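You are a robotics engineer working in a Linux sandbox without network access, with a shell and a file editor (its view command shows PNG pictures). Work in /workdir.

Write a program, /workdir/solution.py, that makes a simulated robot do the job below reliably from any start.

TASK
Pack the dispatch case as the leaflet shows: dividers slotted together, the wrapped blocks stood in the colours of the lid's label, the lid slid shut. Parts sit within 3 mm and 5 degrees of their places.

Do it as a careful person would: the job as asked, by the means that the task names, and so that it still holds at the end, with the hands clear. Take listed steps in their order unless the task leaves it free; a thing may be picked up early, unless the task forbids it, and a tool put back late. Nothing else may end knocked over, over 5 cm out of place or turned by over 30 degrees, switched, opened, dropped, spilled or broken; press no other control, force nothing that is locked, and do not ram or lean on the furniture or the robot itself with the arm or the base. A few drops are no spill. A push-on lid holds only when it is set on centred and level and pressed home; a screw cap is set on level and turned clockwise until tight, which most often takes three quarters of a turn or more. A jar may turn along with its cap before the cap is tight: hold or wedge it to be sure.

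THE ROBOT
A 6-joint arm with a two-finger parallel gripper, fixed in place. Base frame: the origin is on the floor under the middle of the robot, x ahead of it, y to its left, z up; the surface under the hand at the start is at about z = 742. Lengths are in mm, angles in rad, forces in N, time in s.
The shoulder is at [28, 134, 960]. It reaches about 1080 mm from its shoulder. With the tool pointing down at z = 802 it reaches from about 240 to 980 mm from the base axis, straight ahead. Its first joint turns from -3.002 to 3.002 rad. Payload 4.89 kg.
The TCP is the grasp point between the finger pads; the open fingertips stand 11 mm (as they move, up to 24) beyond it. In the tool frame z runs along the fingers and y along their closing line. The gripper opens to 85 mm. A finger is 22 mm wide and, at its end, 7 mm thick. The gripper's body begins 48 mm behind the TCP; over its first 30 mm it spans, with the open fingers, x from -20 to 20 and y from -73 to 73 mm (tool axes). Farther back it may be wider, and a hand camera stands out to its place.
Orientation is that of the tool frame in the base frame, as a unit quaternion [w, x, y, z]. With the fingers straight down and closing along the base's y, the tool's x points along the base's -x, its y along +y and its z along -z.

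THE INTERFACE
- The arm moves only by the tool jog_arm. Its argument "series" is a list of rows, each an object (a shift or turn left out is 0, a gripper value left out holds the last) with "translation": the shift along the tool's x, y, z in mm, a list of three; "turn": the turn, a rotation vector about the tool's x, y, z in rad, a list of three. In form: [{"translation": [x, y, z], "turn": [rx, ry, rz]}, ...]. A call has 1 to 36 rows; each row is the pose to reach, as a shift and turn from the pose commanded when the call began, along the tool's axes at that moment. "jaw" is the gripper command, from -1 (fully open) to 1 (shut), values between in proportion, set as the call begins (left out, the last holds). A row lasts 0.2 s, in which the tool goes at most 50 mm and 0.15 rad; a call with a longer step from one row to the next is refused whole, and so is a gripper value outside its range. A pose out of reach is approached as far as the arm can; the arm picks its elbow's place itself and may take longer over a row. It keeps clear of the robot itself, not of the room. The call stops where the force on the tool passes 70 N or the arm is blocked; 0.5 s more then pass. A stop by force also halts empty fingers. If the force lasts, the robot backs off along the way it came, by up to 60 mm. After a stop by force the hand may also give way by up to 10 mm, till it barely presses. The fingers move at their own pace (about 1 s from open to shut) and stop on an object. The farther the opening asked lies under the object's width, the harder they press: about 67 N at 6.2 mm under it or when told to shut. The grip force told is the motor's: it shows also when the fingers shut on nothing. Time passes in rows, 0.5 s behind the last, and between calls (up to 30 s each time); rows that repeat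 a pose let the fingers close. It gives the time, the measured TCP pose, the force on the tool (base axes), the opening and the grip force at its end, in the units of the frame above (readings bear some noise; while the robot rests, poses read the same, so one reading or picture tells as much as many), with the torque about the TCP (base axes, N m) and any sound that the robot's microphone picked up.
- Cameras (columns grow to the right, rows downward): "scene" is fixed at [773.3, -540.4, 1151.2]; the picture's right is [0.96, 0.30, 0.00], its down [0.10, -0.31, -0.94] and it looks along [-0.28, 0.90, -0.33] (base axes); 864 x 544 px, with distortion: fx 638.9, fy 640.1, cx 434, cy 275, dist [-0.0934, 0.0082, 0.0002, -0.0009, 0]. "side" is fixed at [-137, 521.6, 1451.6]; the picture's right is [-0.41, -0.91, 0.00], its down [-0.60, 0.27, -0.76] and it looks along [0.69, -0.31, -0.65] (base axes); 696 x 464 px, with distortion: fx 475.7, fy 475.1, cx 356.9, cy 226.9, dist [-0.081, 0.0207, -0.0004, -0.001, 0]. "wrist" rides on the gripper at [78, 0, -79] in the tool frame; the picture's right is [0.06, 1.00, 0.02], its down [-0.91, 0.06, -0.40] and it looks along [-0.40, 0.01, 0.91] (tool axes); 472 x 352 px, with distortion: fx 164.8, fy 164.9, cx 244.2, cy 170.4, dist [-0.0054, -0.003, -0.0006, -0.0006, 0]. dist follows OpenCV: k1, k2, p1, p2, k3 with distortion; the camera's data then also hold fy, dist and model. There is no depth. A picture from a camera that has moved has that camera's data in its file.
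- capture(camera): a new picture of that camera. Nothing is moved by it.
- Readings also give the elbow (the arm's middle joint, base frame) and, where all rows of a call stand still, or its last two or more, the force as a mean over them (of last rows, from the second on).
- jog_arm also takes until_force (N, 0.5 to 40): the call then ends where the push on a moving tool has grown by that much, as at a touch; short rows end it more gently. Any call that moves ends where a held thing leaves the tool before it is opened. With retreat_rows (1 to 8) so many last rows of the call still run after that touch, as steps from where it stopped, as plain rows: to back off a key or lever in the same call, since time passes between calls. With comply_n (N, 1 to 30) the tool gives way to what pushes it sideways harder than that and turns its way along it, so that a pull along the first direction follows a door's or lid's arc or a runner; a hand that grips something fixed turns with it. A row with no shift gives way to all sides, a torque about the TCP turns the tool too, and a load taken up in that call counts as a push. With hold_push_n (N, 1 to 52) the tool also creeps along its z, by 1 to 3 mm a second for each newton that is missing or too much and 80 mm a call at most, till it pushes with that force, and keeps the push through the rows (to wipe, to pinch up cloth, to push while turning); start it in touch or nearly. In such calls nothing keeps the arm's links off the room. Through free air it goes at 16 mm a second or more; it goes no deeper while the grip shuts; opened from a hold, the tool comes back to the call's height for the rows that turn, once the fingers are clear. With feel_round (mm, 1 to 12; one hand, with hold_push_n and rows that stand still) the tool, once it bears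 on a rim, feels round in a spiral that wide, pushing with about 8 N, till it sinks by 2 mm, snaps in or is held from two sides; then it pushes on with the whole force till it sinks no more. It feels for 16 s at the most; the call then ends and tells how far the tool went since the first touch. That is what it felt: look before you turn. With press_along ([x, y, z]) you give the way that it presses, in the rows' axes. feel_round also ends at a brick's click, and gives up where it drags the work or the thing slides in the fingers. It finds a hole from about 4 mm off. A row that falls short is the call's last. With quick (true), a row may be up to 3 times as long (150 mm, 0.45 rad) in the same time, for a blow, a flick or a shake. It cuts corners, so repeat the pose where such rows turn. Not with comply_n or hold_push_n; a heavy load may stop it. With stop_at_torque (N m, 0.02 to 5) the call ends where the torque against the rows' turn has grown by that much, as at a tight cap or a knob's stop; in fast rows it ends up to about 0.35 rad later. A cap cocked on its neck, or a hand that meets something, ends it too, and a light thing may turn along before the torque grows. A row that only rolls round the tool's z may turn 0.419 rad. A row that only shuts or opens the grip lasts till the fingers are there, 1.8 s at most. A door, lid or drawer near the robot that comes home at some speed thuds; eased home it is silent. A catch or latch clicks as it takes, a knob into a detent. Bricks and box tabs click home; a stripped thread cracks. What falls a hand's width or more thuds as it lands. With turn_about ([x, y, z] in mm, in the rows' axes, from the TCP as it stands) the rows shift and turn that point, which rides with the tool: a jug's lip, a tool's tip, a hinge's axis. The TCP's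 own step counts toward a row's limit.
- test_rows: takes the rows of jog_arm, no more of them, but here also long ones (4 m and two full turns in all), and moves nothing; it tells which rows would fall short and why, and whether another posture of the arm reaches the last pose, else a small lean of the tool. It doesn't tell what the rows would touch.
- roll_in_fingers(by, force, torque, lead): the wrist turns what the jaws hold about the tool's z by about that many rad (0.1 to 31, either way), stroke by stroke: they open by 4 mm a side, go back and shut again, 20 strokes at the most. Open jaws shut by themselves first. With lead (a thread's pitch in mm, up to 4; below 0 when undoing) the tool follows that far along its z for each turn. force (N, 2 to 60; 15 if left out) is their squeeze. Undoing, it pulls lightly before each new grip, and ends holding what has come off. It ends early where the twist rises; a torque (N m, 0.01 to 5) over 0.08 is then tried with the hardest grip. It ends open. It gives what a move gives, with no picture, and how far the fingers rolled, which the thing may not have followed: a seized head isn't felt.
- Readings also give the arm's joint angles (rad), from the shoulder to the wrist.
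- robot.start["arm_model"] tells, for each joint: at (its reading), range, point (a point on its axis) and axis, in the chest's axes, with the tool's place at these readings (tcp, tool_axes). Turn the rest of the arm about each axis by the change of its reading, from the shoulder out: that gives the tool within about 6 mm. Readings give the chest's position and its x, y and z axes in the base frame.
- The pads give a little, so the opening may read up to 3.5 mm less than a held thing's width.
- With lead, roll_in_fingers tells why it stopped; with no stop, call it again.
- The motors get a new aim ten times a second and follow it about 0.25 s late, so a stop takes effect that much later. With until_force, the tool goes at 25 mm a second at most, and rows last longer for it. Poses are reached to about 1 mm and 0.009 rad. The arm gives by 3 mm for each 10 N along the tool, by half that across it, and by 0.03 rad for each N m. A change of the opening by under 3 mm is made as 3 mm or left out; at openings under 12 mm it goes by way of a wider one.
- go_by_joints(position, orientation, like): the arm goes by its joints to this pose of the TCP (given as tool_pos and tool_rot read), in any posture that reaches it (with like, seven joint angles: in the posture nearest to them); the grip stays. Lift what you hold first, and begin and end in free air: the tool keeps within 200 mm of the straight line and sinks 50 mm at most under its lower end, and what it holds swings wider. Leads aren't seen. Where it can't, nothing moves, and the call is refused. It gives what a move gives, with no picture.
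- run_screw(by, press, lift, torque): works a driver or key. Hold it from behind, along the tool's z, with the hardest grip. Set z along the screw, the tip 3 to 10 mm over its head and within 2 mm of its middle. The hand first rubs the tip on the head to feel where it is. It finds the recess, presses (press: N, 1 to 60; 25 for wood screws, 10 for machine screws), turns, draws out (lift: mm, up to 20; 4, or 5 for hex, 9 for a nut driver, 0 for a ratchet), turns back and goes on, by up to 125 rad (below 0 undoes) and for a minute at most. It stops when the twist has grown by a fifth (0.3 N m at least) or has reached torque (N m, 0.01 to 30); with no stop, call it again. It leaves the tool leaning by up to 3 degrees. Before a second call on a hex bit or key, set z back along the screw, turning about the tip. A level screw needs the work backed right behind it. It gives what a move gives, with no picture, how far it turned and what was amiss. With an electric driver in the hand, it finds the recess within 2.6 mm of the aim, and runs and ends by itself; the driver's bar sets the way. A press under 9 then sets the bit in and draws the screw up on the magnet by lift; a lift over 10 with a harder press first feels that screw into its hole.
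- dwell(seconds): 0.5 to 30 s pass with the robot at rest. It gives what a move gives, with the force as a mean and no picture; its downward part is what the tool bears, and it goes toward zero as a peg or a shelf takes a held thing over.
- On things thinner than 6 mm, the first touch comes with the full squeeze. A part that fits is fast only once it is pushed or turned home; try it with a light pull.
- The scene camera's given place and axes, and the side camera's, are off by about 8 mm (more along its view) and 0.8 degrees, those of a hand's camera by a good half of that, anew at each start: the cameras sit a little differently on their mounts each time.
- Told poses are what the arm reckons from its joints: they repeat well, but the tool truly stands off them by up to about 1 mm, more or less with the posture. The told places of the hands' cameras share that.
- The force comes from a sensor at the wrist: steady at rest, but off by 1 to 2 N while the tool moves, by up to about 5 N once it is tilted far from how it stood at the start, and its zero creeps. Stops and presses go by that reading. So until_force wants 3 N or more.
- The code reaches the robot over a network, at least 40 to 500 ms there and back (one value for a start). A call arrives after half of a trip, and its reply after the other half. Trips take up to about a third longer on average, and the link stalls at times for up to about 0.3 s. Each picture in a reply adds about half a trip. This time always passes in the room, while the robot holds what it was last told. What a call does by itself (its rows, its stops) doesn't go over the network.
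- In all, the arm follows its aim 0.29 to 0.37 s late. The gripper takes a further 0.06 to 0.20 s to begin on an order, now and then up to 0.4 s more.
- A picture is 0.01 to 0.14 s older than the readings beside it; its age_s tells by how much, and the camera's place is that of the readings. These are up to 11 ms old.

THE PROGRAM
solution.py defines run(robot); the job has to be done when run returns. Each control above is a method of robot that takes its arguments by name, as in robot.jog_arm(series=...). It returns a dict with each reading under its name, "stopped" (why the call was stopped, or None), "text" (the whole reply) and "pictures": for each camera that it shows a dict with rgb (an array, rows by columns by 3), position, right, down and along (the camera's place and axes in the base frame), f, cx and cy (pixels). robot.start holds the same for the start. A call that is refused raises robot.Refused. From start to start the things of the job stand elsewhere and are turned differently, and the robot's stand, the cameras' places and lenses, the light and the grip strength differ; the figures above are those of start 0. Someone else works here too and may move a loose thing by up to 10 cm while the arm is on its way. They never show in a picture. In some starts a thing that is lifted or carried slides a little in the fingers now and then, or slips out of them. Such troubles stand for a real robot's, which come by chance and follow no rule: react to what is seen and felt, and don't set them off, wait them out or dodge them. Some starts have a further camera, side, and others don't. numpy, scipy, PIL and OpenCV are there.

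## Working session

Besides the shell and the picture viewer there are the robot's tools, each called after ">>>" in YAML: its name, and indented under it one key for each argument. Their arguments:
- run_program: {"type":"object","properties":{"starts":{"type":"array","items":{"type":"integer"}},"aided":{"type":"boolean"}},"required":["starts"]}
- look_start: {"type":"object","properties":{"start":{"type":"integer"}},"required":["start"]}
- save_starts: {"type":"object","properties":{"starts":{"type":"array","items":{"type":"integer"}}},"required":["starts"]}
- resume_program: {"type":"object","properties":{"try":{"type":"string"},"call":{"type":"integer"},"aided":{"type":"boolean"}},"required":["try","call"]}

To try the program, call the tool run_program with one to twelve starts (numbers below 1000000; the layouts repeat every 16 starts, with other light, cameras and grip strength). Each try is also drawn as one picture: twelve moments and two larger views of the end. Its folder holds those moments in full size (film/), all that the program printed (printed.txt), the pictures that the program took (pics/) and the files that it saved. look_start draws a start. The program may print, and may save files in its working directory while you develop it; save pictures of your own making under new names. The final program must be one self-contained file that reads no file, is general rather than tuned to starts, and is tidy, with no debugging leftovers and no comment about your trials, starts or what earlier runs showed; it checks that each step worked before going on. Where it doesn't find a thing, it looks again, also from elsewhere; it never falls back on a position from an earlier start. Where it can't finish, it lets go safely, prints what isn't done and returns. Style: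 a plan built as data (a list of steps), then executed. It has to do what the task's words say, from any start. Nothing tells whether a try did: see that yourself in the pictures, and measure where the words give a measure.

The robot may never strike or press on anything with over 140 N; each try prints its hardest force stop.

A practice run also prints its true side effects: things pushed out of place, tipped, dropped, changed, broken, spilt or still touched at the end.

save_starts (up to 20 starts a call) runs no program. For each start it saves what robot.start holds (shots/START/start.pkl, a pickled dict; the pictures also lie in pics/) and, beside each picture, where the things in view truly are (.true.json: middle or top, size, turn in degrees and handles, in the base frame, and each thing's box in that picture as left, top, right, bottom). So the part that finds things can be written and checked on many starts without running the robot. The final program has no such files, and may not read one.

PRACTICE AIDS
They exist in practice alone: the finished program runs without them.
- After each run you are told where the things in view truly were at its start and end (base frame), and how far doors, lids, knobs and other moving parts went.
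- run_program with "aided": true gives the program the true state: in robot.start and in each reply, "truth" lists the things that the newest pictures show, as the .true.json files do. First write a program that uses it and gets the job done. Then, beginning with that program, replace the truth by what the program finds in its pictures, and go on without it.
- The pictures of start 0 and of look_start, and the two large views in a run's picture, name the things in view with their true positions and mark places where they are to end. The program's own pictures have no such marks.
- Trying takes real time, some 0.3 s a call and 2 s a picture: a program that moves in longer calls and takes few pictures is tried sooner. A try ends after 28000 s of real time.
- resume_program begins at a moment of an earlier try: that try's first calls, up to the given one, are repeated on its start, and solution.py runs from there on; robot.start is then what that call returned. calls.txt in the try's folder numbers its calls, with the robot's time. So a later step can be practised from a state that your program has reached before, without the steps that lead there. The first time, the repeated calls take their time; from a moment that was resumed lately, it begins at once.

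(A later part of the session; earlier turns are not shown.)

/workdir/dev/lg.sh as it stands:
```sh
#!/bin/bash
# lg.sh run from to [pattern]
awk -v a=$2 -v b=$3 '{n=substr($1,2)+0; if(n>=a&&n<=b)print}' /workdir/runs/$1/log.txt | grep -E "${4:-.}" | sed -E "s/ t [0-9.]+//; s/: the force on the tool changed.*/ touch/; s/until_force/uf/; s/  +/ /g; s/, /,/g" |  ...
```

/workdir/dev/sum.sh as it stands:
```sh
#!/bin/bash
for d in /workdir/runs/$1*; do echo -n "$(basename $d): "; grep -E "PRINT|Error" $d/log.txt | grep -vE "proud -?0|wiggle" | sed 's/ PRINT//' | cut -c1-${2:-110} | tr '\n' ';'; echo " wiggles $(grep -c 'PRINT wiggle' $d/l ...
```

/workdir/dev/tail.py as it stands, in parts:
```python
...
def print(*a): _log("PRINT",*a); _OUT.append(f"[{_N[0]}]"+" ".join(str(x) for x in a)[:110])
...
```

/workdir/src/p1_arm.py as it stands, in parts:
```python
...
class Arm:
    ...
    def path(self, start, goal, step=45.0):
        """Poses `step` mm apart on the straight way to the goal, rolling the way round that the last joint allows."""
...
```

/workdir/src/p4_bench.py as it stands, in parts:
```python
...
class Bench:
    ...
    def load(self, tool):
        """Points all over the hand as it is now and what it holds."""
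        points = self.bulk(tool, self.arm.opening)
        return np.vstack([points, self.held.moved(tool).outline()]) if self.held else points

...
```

>>> run_program:
  starts: [2068,2102,2119]
  aided: true

```text
start 2068: the program ran to its end; ended at 1156 s after 655 calls; force stops 0; side effects: none; picture: runs/033_start2068/film.png
truly, at the start (base frame, mm): dispatch case middle [239.0, 636.0, 786.0], turned 176.0 degrees; long divider middle [31.0, 610.0, 766.0], turned 177.0 degrees; long divider middle [35.0, 680.0, 766.0], turned -3.0 degrees; short divider middle [28.0, 540.0, 766.0], turned -3.0 degrees; short divider middle [30.0, 575.0, 766.0], turned -3.0 degrees; short divider middle [33.0, 645.0, 766.0], turned 177.0 degrees; copper wrapped block middle [582.0, 522.0, 774.0], turned 69.0 degrees; silver wrapped block middle [488.0, 615.0, 774.0], turned -58.0 degrees; dark wrapped block middle [367.0, 693.0, 774.0], turned 150.0 degrees; silver wrapped block middle [334.0, 549.0, 774.0], turned 159.0 degrees; dark wrapped block middle [514.0, 665.0, 774.0], turned -107.0 degrees; copper wrapped block middle [473.0, 408.0, 774.0], turned 71.0 degrees; copper wrapped block middle [450.0, 696.0, 774.0], turned 75.0 degrees; dark wrapped block middle [503.0, 486.0, 774.0], turned 75.0 degrees; silver wrapped block middle [530.0, 733.0, 774.0], turned 89.0 degrees; dark wrapped block middle [604.0, 572.0, 774.0], turned -173.0 degrees
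truly, at the end (base frame, mm): dispatch case middle [240.0, 636.0, 786.0], turned 176.0 degrees; long divider middle [238.0, 619.0, 769.0], turned 176.0 degrees; long divider middle [241.0, 654.0, 769.0], turned -4.0 degrees; short divider middle [240.0, 637.0, 769.0], turned 87.0 degrees; short divider middle [274.0, 634.0, 769.0], turned 87.0 degrees; short divider middle [205.0, 638.0, 769.0], turned -94.0 degrees; copper wrapped block middle [290.0, 598.0, 782.0], turned 87.0 degrees; silver wrapped block middle [256.0, 599.0, 782.0], turned -3.0 degrees; dark wrapped block middle [291.0, 632.0, 782.0], turned 87.0 degrees; silver wrapped block middle [225.0, 672.0, 782.0], turned -93.0 degrees; dark wrapped block middle [187.0, 638.0, 782.0], turned 176.0 degrees; copper wrapped block middle [190.0, 674.0, 782.0], turned 176.0 degrees; copper wrapped block middle [223.0, 637.0, 782.0], turned 87.0 degrees; dark wrapped block middle [220.0, 602.0, 782.0], turned 87.0 degrees; silver wrapped block middle [294.0, 666.0, 782.0], turned 86.0 degrees; dark wrapped block middle [260.0, 669.0, 782.0], turned -93.0 degrees
[655]The case is packed and shut. cpu 47

start 2102: the program ran to its end; ended at 1435 s after 747 calls; force stops 0; side effects: none; picture: runs/033_start2102/film.png
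truly, at the start (base frame, mm): dispatch case middle [277.0, 640.0, 787.0], turned 101.0 degrees; long divider middle [0.0, 510.0, 767.0], turned 1.0 degrees; long divider middle [-1.0, 578.0, 767.0], turned -179.0 degrees; short divider middle [-2.0, 612.0, 767.0], turned 1.0 degrees; short divider middle [-1.0, 544.0, 767.0], turned 1.0 degrees; short divider middle [-2.0, 646.0, 767.0], turned -179.0 degrees; copper wrapped block middle [501.0, 424.0, 775.0], turned 103.0 degrees; silver wrapped block middle [156.0, 555.0, 775.0], turned 23.0 degrees; dark wrapped block middle [576.0, 600.0, 775.0], turned 39.0 degrees; silver wrapped block middle [549.0, 723.0, 775.0], turned -103.0 degrees; dark wrapped block middle [425.0, 399.0, 775.0], turned -25.0 degrees; copper wrapped block middle [353.0, 526.0, 775.0], turned 116.0 degrees; copper wrapped block middle [437.0, 485.0, 775.0], turned 142.0 degrees; dark wrapped block middle [512.0, 490.0, 775.0], turned -128.0 degrees; silver wrapped block middle [84.0, 608.0, 775.0], turned 138.0 degrees; dark wrapped block middle [455.0, 573.0, 775.0], turned 159.0 degrees
truly, at the end (base frame, mm): dispatch case middle [285.0, 561.0, 787.0], turned 76.0 degrees; long divider middle [302.0, 557.0, 771.0], turned 76.0 degrees; long divider middle [269.0, 566.0, 771.0], turned -104.0 degrees; short divider middle [294.0, 594.0, 771.0], turned -14.0 degrees; short divider middle [277.0, 528.0, 771.0], turned -14.0 degrees; short divider middle [285.0, 562.0, 771.0], turned 166.0 degrees; copper wrapped block middle [289.0, 578.0, 783.0], turned 76.0 degrees; silver wrapped block middle [323.0, 570.0, 783.0], turned -14.0 degrees; dark wrapped block middle [257.0, 586.0, 783.0], turned -15.0 degrees; silver wrapped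 block middle [264.0, 620.0, 783.0], turned 166.0 degrees; dark wrapped block middle [315.0, 537.0, 783.0], turned -104.0 degrees; copper wrapped block middle [238.0, 520.0, 783.0], turned 165.0 degrees; copper wrapped block middle [282.0, 546.0, 783.0], turned 165.0 degrees; dark wrapped block middle [298.0, 612.0, 783.0], turned -104.0 degrees; silver wrapped block middle [306.0, 503.0, 783.0], turned 76.0 degrees; dark wrapped block middle [273.0, 511.0, 783.0], turned 166.0 degrees
[747]The case is packed and shut. cpu 67

start 2119: the program ran to its end; ended at 1105 s after 662 calls; force stops 0; side effects: none; picture: runs/033_start2119/film.png
truly, at the start (base frame, mm): dispatch case middle [605.0, 406.0, 772.0], turned -66.0 degrees; long divider middle [395.0, 568.0, 753.0], turned -41.0 degrees; long divider middle [418.0, 594.0, 753.0], turned -41.0 degrees; short divider middle [328.0, 491.0, 753.0], turned -41.0 degrees; short divider middle [351.0, 517.0, 753.0], turned -41.0 degrees; short divider middle [373.0, 542.0, 753.0], turned -41.0 degrees; copper wrapped block middle [652.0, 150.0, 761.0], turned -62.0 degrees; silver wrapped block middle [571.0, 170.0, 761.0], turned -66.0 degrees; dark wrapped block middle [787.0, 198.0, 761.0], turned -45.0 degrees; silver wrapped block middle [614.0, 195.0, 761.0], turned -33.0 degrees; dark wrapped block middle [670.0, 263.0, 761.0], turned 139.0 degrees; copper wrapped block middle [700.0, 19.0, 761.0], turned 120.0 degrees; copper wrapped block middle [703.0, 191.0, 761.0], turned -35.0 degrees; dark wrapped block middle [762.0, 154.0, 761.0], turned -66.0 degrees; silver wrapped block middle [397.0, 391.0, 761.0], turned 106.0 degrees; dark wrapped block middle [923.0, 262.0,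 761.0], turned 8.0 degrees
truly, at the end (base frame, mm): dispatch case middle [606.0, 407.0, 772.0], turned -65.0 degrees; long divider middle [591.0, 400.0, 756.0], turned 115.0 degrees; long divider middle [622.0, 414.0, 756.0], turned 115.0 degrees; short divider middle [592.0, 438.0, 756.0], turned 24.0 degrees; short divider middle [606.0, 407.0, 756.0], turned 25.0 degrees; short divider middle [621.0, 377.0, 756.0], turned 25.0 degrees; copper wrapped block middle [614.0, 392.0, 769.0], turned 24.0 degrees; silver wrapped block middle [584.0, 378.0, 769.0], turned -66.0 degrees; dark wrapped block middle [567.0, 408.0, 769.0], turned -64.0 degrees; silver wrapped block middle [554.0, 439.0, 769.0], turned 25.0 degrees; dark wrapped block middle [627.0, 361.0, 769.0], turned 25.0 degrees; copper wrapped block middle [597.0, 347.0, 769.0], turned 115.0 degrees; copper wrapped block middle [616.0, 469.0, 769.0], turned 26.0 degrees; dark wrapped block middle [584.0, 453.0, 769.0], turned 25.0 degrees; silver wrapped block middle [630.0, 437.0, 769.0], turned 115.0 degrees; dark wrapped block middle [645.0, 406.0, 769.0], turned 25.0 degrees
[662]The case is packed and shut. cpu 45
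```

```bash
cd /workdir && dev/sum.sh 033 80; cat > dev/calls.py <<'E'
import sys,json,glob,os,re
d='/workdir/runs/'+sys.argv[1]
C=[l.split() for l in open(d+'/calls.txt') if l[0].isdigit()]
s=''.join(c[3][0] for c in C)
caps=[int(c[0]) for c in C if c[3]=='capture']; pics=sorted(glob.glob(d+'/pics/*_wrist.json'),key=lambda p:int(os.path.basename(p).split('_')[0]))[1:]
print(len(caps),len(pics),[(m.start()+1,m.end()) for m in re.finditer('(j{1,2}c){8,}',s)])
if len(sys.argv)>2:
    for n,p in zip(caps,pics):
        if int(sys.argv[2])<=n<=int(sys.argv[3]): print(n,os.path.basename(p),json.load(open(p))['position'])
    print(s[int(sys.argv[2])-1:int(sys.argv[3])])
E
python3 dev/calls.py 032_start2068; python3 dev/calls.py 032_start2102; cat dev/mkresume.py
```

```text
033_start2068: [646] lid 61.3;[648] lid 61.2;[655] lid 0.4;[655] The case is packed and shut.; wiggles 0
033_start2102: [693] lid inf;[693] enter the lid in its grooves: the check failed;[713] lid inf;[738] lid 57.7;[740] lid 57.7;[747] lid 0.6;[747] The case is packed and shut.; wiggles 0
033_start2119: [653] lid 58.0;[655] lid 58.1;[662] lid 0.3;[662] The case is packed and shut.; wiggles 0
191 191 [(1, 34), (427, 446), (453, 480), (674, 765)]
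164 164 [(1, 34), (69, 93), (659, 683), (709, 729)]
# mkresume.py RUN "step name" [last step name] -> dev/resume.py ; prints call
import sys,pickle,base64,zlib
S,_=pickle.load(open(f'/workdir/runs/{sys.argv[1]}/states.pkl','rb'))
name=[k for k in S if sys.argv[2] in k][0]; n,blob=S[name]; count=int(sys.argv[3]) if len(sys.argv)>3 else 99
open('/workdir/dev/resume.py','w').write(f'''
import base64 as _b64, zlib as _zl
def _unflat(x):
    if isinstance(x,tuple) and x and x[0]=='THING': return Thing(**x[1])
    if isinstance(x,list): return [_unflat(y) for y in x]
    if isinstance(x,dict): return {{k:_unflat(v) for k,v in x.items()}}
    return x
def _init(self,robot):
    d=_unflat(_pickle.loads(_zl.decompress(_b64.b64decode({base64.b64encode(zlib.compress(blob))!r}))))
    a=self.arm=Arm.__new__(Arm); a.robot=robot; a.shoulder=d.pop('shoulder'); a.aim=d.pop('aim'); a.read(robot.dwell(seconds=0.5))
    b=self.bench=Bench.__new__(Bench); g=d.pop('gridmid'); b.__dict__.update(d); b.robot=robot; b.arm=a; b.grid=plane_grid(g[:2],620,g[2],5)
    self.hand=Hand(b); self.seen_in_cell=False
Packer.__init__=_init
_plan2=plan
def plan():
    s=_plan2(); i=[x[0] for x in s].index({name!r}); return s[i:i+{count}]
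''')
print(name,n)
```

```bash
cd /workdir && dev/lg.sh 033_start2102 645 740 "" 175 | grep -v "TRUTH \(long\|short\|copper\|silver\|dark\)\| travel " | head -75; python3 dev/calls.py 032_start2068 400 460
```

```text
[650] STOCK 5.8 z 746.5 scale 0.973 mount [ 2.49 -1.32 2.08] [9.48 1.71 4.28]
[650] case [279.42 638.26 746.52] 101.6 1.0 0.85
[650] leaflet [100.93 784.16 746.52] -2.7 1.0 0.87
[650] rack [ -1.66 577.69 746.52] 0.8 1.0 0.49
[650] lid [191.91 450.18 746.52] 171.4 1.0 0.9
[654] fit inspect case [279.28 638.37 746.52] 101.6 d [0.13 0.11 0. ] [ 0. 0. -1.] sc 0.88
[655] grasp 1289 4 [293.3,568.6,864.3] F [0.8,-0.1,1.3] T [0.02,0.1,0.01] op 21.6 0.0 
[656] grasp 1289 6 {'uf': 6} [293.3,568.9,840.1] F [0.6,0.3,0.2] T [-0.03,0.07,-0.01] op 21.6 0.0 
[657] close_on 1277 1 {'jaw': 1.0} [293.2,568.9,840.3] F [0.44,0.33,0.97] T [0.07,-0.05,0.02] op 10.4 75.6 
[658] TRUTH dispatch case [305.0,638.0,787.0] 76.0 [747.0,826.0]
[658] INHAND [-0.17 0.06 -0.64] 0
[658] draw_case 1417 5 {'uf': 20} [287.7,569.9,840.5] F [-0.1,-0.1,1.2] T [0.01,0.03,0.06] op 10.4 75.8 
[659] let_go 1313 1 {'jaw': 0.52} [287.7,569.7,840.6] F [0.26,0.32,0.29] T [-0.03,0.03,-0.02] op 20.4 0.1 
[660] draw_case 1419 3 [287.5,569.7,870.1] F [0.4,-0.3,0.3] T [0.06,0.06,-0.03] op 20.4 0.0 
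[664] fit find_case case [304.55 637.81 746.52] 76.1 d [-0.52 0.21 0. ] [ 0. 0. 14.] sc 0.88
[670] fit inspect lid [191.71 450.22 746.52] -8.6 d [-0.2 0.01 0. ] [ 0. 0. -1.] sc 0.93
[671] grasp 1289 4 [192.1,449.9,804.2] F [0.0,-0.2,1.0] T [0.04,0.0,0.0] op 39.6 0.1 
[672] grasp 1289 6 {'uf': 6} [191.9,449.4,780.5] F [0.8,0.2,1.2] T [0.0,0.11,-0.01] op 39.6 0.0 
[673] close_on 1277 1 {'jaw': 1.0} [191.9,449.4,780.7] F [0.57,0.04,1.55] T [0.04,0.05,-0.01] op 19.6 75.8 
[674] lift 1303 3 [192.0,449.6,800.4] F [0.2,-0.6,-0.4] T [0.08,0.02,-0.02] op 19.6 75.3 
[676] fit check_case case [304.48 638.16 746.52] 76.1 d [0.32 0.15 0. ] [0. 0. 0.] sc 0.86
[676] fit check_held lid [340.47 783.87 843.45] 76.4 d [1.78 0.5 0.42] [ 21. -87. 8.] sc 0.89
[676] error [-1.97 0.77 29.29] [20.39 88.97 3.84]
[677] correct 194 10 {'uf': 6} [339.8,784.5,848.9] F [1.13,-1.07,1.26] T [0.08,0.14,0.01] op 20.1 75.7 
[678] fit check_case case [304.22 637.89 746.52] 76.1 d [-0.32 0.19 0. ] [ 0. 0. -0.] sc 0.86
[678] fit check_held lid [338.4 781.66 815.9 ] 77.4 d [0.06 1.19 0.84] [-19. -64. 19.] sc 0.28
[678] error [-0.94 -2.47 1.72] [-38.46 -17.74 18.11]
[679] correct 194 3 {'uf': 6} [342.0,785.0,846.6] F [0.76,-0.18,-0.8] T [0.02,0.13,0.0] op 20.1 76.4 
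[680] fit check_case case [304.4 638.06 746.52] 76.1 d [ 0.2 -0.14 0. ] [0. 0. 0.] sc 0.88
[680] fit check_held lid [339.51 782.32 815.3 ] 76.4 d [-0.78 1.35 2.47] [ 10. -37. 22.] sc 0.28
[680] error [0.26 0.18 1.04] [ 20.24 -33.85 6.05]
[681] correct 194 3 {'uf': 6} [341.7,784.5,845.7] F [0.55,0.18,-0.16] T [0.0,0.07,0.0] op 20.1 76.0 
[682] fit check_case case [304.47 638.12 746.52] 76.2 d [ 0.07 -0.05 0. ] [0. 0. 1.] sc 0.83
[682] fit check_held lid [340.35 783.56 813.09] 76.1 d [-0.11 1.29 1.43] [ -8. -55. 26.] sc 0.26
[682] error [-0.08 -0.37 -1. ] [-14.5 22.08 -1.98]
[683] correct 194 3 {'uf': 6} [342.0,785.0,846.4] F [0.43,0.12,-0.59] T [-0.01,0.07,-0.01] op 20.1 74.9 
[684] find_grooves 1730 11 {'uf': 4} [339.5,773.9,847.2] F [1.63,2.36,0.45] T [-0.05,0.15,0.06] op 20.1 75.4 
[685] fit check_case case [304.24 636.75 746.52] 75.9 d [-1.38 -0.1 0. ] [ 0. 0. -5.] sc 0.84
[685] fit check_held lid [337.46 772.54 813.73] 76.1 d [0.14 1.21 0.71] [-29. -78. 23.] sc 0.29
[686] TRUTH dispatch case [302.0,627.0,787.0] 76.0 [747.0,826.0]
[686] enter_lid 1751 5 {'uf': 6} [337.4,763.9,846.3] F [1.37,2.67,0.2] T [-0.09,0.12,-0.05] op 20.1 75.6 
[687] TRUTH dispatch case [297.0,607.0,787.0] 76.0 [747.0,826.0]
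[687] enter_lid 1751 7 {'uf': 6} [331.9,744.8,846.2] F [0.97,0.74,-0.61] T [0.06,0.14,0.0] op 20.1 75.7 
[688] TRUTH dispatch case [292.0,588.0,787.0] 76.0 [747.0,826.0]
[688] enter_lid 1751 7 {'uf': 6} [327.2,725.0,846.5] F [0.59,2.35,0.05] T [-0.13,0.06,0.0] op 20.1 75.4 
[689] TRUTH dispatch case [286.0,564.0,787.0] 76.0 [747.0,826.0]
[689] enter_lid 1751 8 {'uf': 6} [321.4,700.7,846.4] F [0.42,1.26,-0.03] T [0.09,0.03,-0.03] op 20.1 75.8 
[690] let_go 1313 1 {'jaw': 0.35} [320.6,700.5,846.5] F [0.41,0.05,-0.05] T [0.07,0.01,-0.02] op 28.1 0.2 
[691] enter_lid 1756 4 [321.1,700.5,886.6] F [0.4,-0.3,0.3] T [0.05,0.04,-0.04] op 28.1 0.1 
[693] fit find_case case [285.12 563.86 746.52] 75.6 d [-72.45 0.82 0. ] [0. 0. 4.] sc 0.89
[693] fit lid_gap lid [284.97 566.65 816.01] 76.0 d [-2. 0.84 1.85] [ 12. -36. 7.] sc 0.45
[693] PRINT lid inf
[693] PRINT enter the lid in its grooves: the check failed
[711] STOCK 5.9 z 746.5 scale 0.973 mount [ 2.49 -1.32 2.08] [9.48 1.71 4.28]
[711] case [285.22 563.96 746.52] 75.6 1.0 0.84
[711] leaflet [142.34 811.57 746.52] 4.0 1.0 0.83
[711] rack [ -1.66 577.69 746.52] 0.8 1.0 0.49
[711] lid [321.02 707.45 746.52] 74.5 1.0 0.88
[713] fit find_case case [284.99 564.03 746.52] 75.5 d [0.01 0.24 0. ] [0. 0. 3.] sc 0.88
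[713] fit lid_gap lid [289.59 589.76 819.68] 75.7 d [21.4 1.97 5.52] [-26. 124. 1.] sc 0.39
[713] PRINT lid inf
[713] ===== enter the lid in its grooves
[719] fit inspect lid [321. 707.51 746.52] 74.4 d [0.05 0.04 0. ] [ 0. 0. -2.] sc 0.94
[720] grasp 1289 4 [321.7,706.9,804.9] F [0.5,-0.1,1.5] T [0.02,0.06,0.01] op 39.3 0.0 
[721] grasp 1289 6 {'uf': 6} [321.8,707.3,780.1] F [0.1,0.0,0.1] T [0.01,0.0,0.0] op 39.3 0.1 
[722] close_on 1277 1 {'jaw': 1.0} [321.8,707.4,780.5] F [0.01,-0.12,0.44] T [0.02,-0.08,0.02] op 19.6 75.4 
[723] lift 1303 3 [321.4,707.0,800.3] F [0.3,0.4,-1.2] T [-0.05,0.03,-0.02] op 19.6 76.0 
[725] fit check_case case [285.25 563.88 746.52] 75.8 d [-0.07 -0.29 0. ] [0. 0. 5.] sc 0.87
[725] fit check_held lid [322.36 707.57 842.72] 75.4 d [ 0.2 0.13 -0.34] [3. 3. 1.] sc 0.86
[725] error [-0.6 0.85 28.57] [ 1.07 -1.73 -7.49]
[726] correct 194 10 {'uf': 6} [321.7,709.1,848.7] F [0.73,0.43,0.06] T [-0.05,0.07,0.01] op 19.6 75.5 
[727] fit check_case case [285.1 564.15 746.52] 75.7 d [0.22 0.21 0. ] [ 0. 0. -2.] sc 0.81
[727] fit check_held lid [321.51 709.22 814.79] 75.9 d [ 0.19 0.12 -0.34] [3. 3. 1.] sc 0.89
[727] error [ 0.45 -0.55 0.64] [ 1.54 -2.22 3.34]
[728] correct 194 3 {'uf': 6} [321.7,709.1,848.2] F [0.75,0.48,0.15] T [-0.1,0.08,0.0] op 19.6 75.7 
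191 191 [(1, 34), (427, 446), (453, 480), (674, 765)]
408 454_wrist.json [216.8, 561.3, 990.2]
413 459_wrist.json [216.3, 560.7, 981.1]
418 464_wrist.json [216.0, 560.2, 916.7]
428 474_wrist.json [1.6, 572.4, 1017.6]
430 476_wrist.json [165.3, 588.8, 1015.9]
432 479_wrist.json [333.8, 600.9, 1015.5]
434 481_wrist.json [491.5, 608.7, 1014.2]
436 483_wrist.json [649.6, 611.3, 1013.5]
438 485_wrist.json [592.9, 502.4, 1002.2]
440 487_wrist.json [405.9, 495.8, 1002.7]
442 489_wrist.json [228.0, 489.6, 1003.5]
444 491_wrist.json [40.0, 489.7, 1004.2]
446 493_wrist.json [85.0, 468.9, 960.7]
455 503_wrist.json [194.6, 465.0, 951.8]
457 505_wrist.json [84.4, 467.8, 952.3]
460 508_wrist.json [-103.7, 601.9, 1017.2]
dddjdddjcdddjcdddjcdddjjdddjcjcjcjcjcjcjcjcjcjcdddjjjjjcjcjjc
```

```bash
cd /workdir && python3 - <<'E'
import cv2,numpy as np
ims=[cv2.imread(f'runs/032_start2068/pics/{n}_wrist.png') for n in (454,459,464,493,503,505)]
cv2.imwrite('dev/a.png',np.vstack([np.hstack(ims[:3]),np.hstack(ims[3:])]))
E
for d in runs/02[4-9]* runs/03*; do [ -f $d/log.txt ] && { s=${d##*start}; echo "$((s%16)) $(basename $d) $(grep "   leaflet" $d/log.txt | head -1 | sed 's/.*leaflet//')"; }; done | sort -n | awk '{$2="";print}' | tr -s ' ' | cut -c1-48 | paste - - 
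```

```text
0 [697.45 450.86 742.32] -40.0 1.0 0.8	0 [697.47 450.8 742.39] -40.0 1.0 0.79
0 [697.37 450.72 744.05] -40.1 1.0 0.76	0 [697.4 450.74 744.05] -40.1 1.0 0.76
1 [114.97 773.87 750.56] -0.0 1.0 0.84	1 [115.13 773.99 749.74] -0.1 1.0 0.82
1 [115.02 773.97 749.69] -0.0 1.0 0.83	2 [198.9 907.36 736.92] 2.0 1.0 0.88
2 [197.46 907.76 738.55] 1.9 1.0 0.79	2 [197.52 907.69 738.72] 1.9 1.0 0.79
2 [197.44 908.06 737.78] 1.9 1.0 0.79	3 [260.67 915.3 745.91] -8.4 1.0 0.8
3 [291.7 909.77 746.12] -8.5 1.0 0.81	3 [291.11 908.83 746.64] -8.5 1.0 0.8
3 [291.33 908.83 746.62] -8.5 1.0 0.78	3 [291.43 908.66 745.9 ] -8.5 1.0 0.79
3 [291.27 908.73 746.88] -8.5 1.0 0.78	4 [253.27 762.28 743.72] -1.6 1.0 0.78
4 [253.14 762.28 745.34] -1.6 1.0 0.78	4 [253.12 762.36 743.73] -1.6 1.0 0.79
4 [254.35 762.88 746.11] -1.6 1.0 0.8	5 [444.93 889.21 742.69] 0.6 1.0 0.75
5 [444.71 888.85 741.97] 0.6 1.0 0.84	5 [444.99 888.94 743.57] 0.6 1.0 0.73
5 [444.82 889.26 742.43] 0.6 1.0 0.76	5 [445.13 889.1 742.74] 0.6 1.0 0.78
5 [444.96 889.25 741.78] 0.6 1.0 0.73	6 [135.49 783.31 746.83] -2.6 1.0 0.84
6 [133.61 784.17 746.49] -2.6 1.0 0.91	6 [126.35 782.7 747.8 ] -2.6 1.0 0.86
6 [133.46 784.3 747.48] -2.6 1.0 0.92	6 [137.13 782.14 746.94] -2.6 1.0 0.87
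6 [113.62 783.72 747.13] -2.6 1.0 0.86	7 [705.18 503.61 731.94] -39.8 1.0 0.86
7 [704.92 503.57 733.74] -39.8 1.0 0.88	7 [705.09 503.63 731.95] -39.8 1.0 0.87
7 [679.97 524.99 732.66] -39.7 1.0 0.72	8 [721.26 292.3 734.02] -87.1 1.0 0.85
8 [721.33 292.25 734.52] -87.1 1.0 0.86	8 [719.47 327.11 734.21] -87.0 1.0 0.86
9 [185.97 895.88 739.7 ] -5.0 1.0 0.78	9 [186.01 895.56 741.56] -5.0 1.0 0.82
9 [186. 895.53 741.31] -5.1 1.0 0.82	10 [313.17 861.03 737.39] 2.8 1.0 0.77
10 [313.46 860.5 739.17] 2.9 1.0 0.84	10 [313.35 860.5 738.28] 2.9 1.0 0.84
10 [313.41 860.37 740.48] 2.9 1.0 0.85	11 [687.92 447.3 735.44] -46.8 1.0 0.84
11 [711.91 424.11 735.09] -46.8 1.0 0.84	12 [614.76 557.72 732.83] -37.0 1.0 0.88
13 [291.51 915.48 734.84] 5.3 1.0 0.89	14 [659.51 493.99 749.2 ] -49.8 1.0 0.8
15 [291.25 928.46 740.01] -1.1 1.0 0.82	
```

View /workdir/dev/a.png

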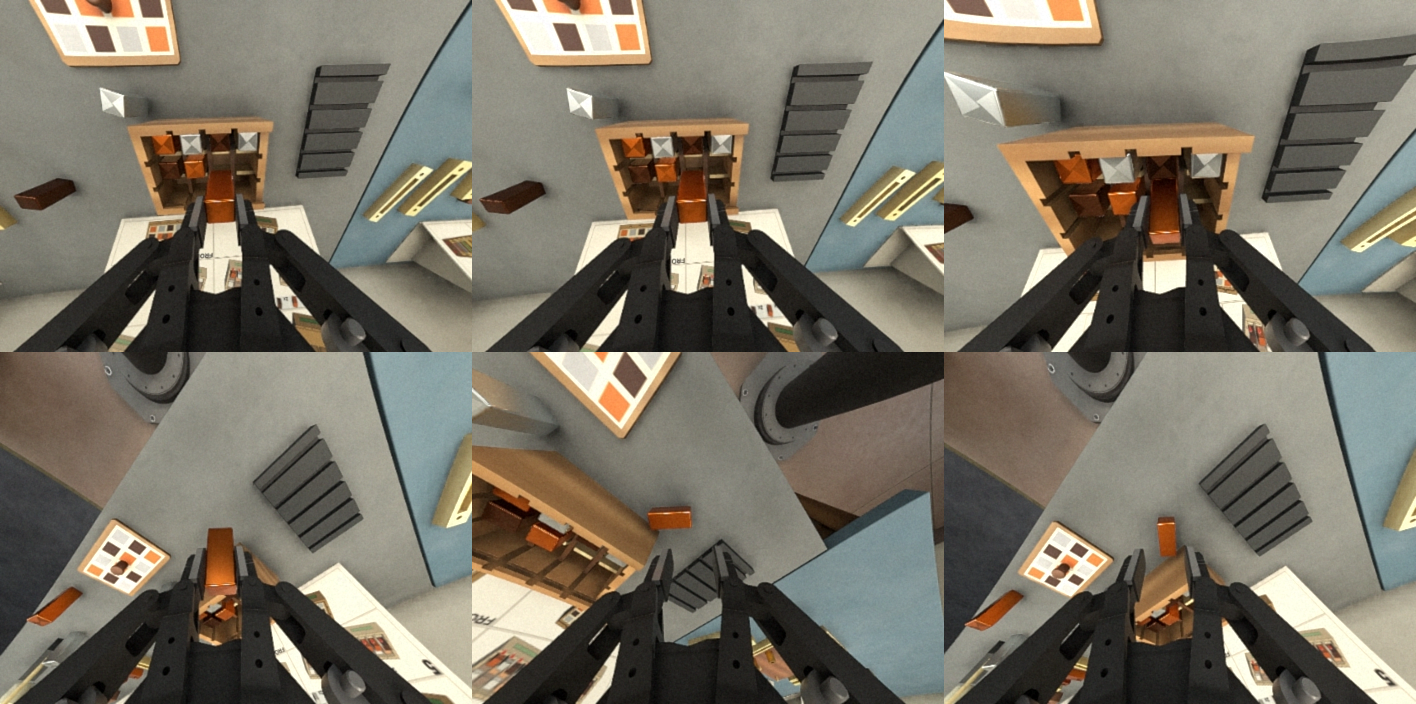

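```bash
cd /workdir && python3 - <<'E'
import cv2,numpy as np
ims=[cv2.resize(cv2.imread(f'runs/032_start2068/pics/{n}_wrist.png')[140:270,170:270],None,fx=2.4,fy=2.4,interpolation=cv2.INTER_CUBIC) for n in (454,459,464,474,476,479,481,483,485,487,491,493)]
cv2.imwrite('dev/a.png',np.vstack([np.hstack(ims[:6]),np.hstack(ims[6:])]))
E
grep -h -B8 "let_go" runs/02[4-7]*/log.txt runs/03[13]*/log.txt | grep "check_held block" | sed -E 's/.*block ([a-z]+).* sc /\1 /' | sort -k2 -n | head -12 | tr '\n' ';'; grep -h "SLID block" runs/0*/log.txt | head
```

```text
dark 0.39;dark 0.4;dark 0.41;dark 0.42;dark 0.43;dark 0.44;silver 0.44;silver 0.44;copper 0.45;dark 0.45;dark 0.45;dark 0.45;[206] PRINT SLID block [-0.4  0.2 27.5] 0
[247] PRINT SLID block [ 0.5 -0.  12. ] 0
[285] PRINT SLID block [-1.1  0.1 13.5] 0
[364] PRINT SLID block [ 0.1  0.1 10.8] 0
[442] PRINT SLID block [-0.1  0.5 13. ] 0
[483] PRINT SLID block [-0.2 -0.9 13.3] 0
[565] PRINT SLID block [ 0.3  0.5 29.5] 0
[632] PRINT SLID block [-0.1 -0.1 12.9] 0
[701] PRINT SLID block [-0.8 -0.4 13. ] 0
[768] PRINT SLID block [-0.3  0.5 17.3] 0
```

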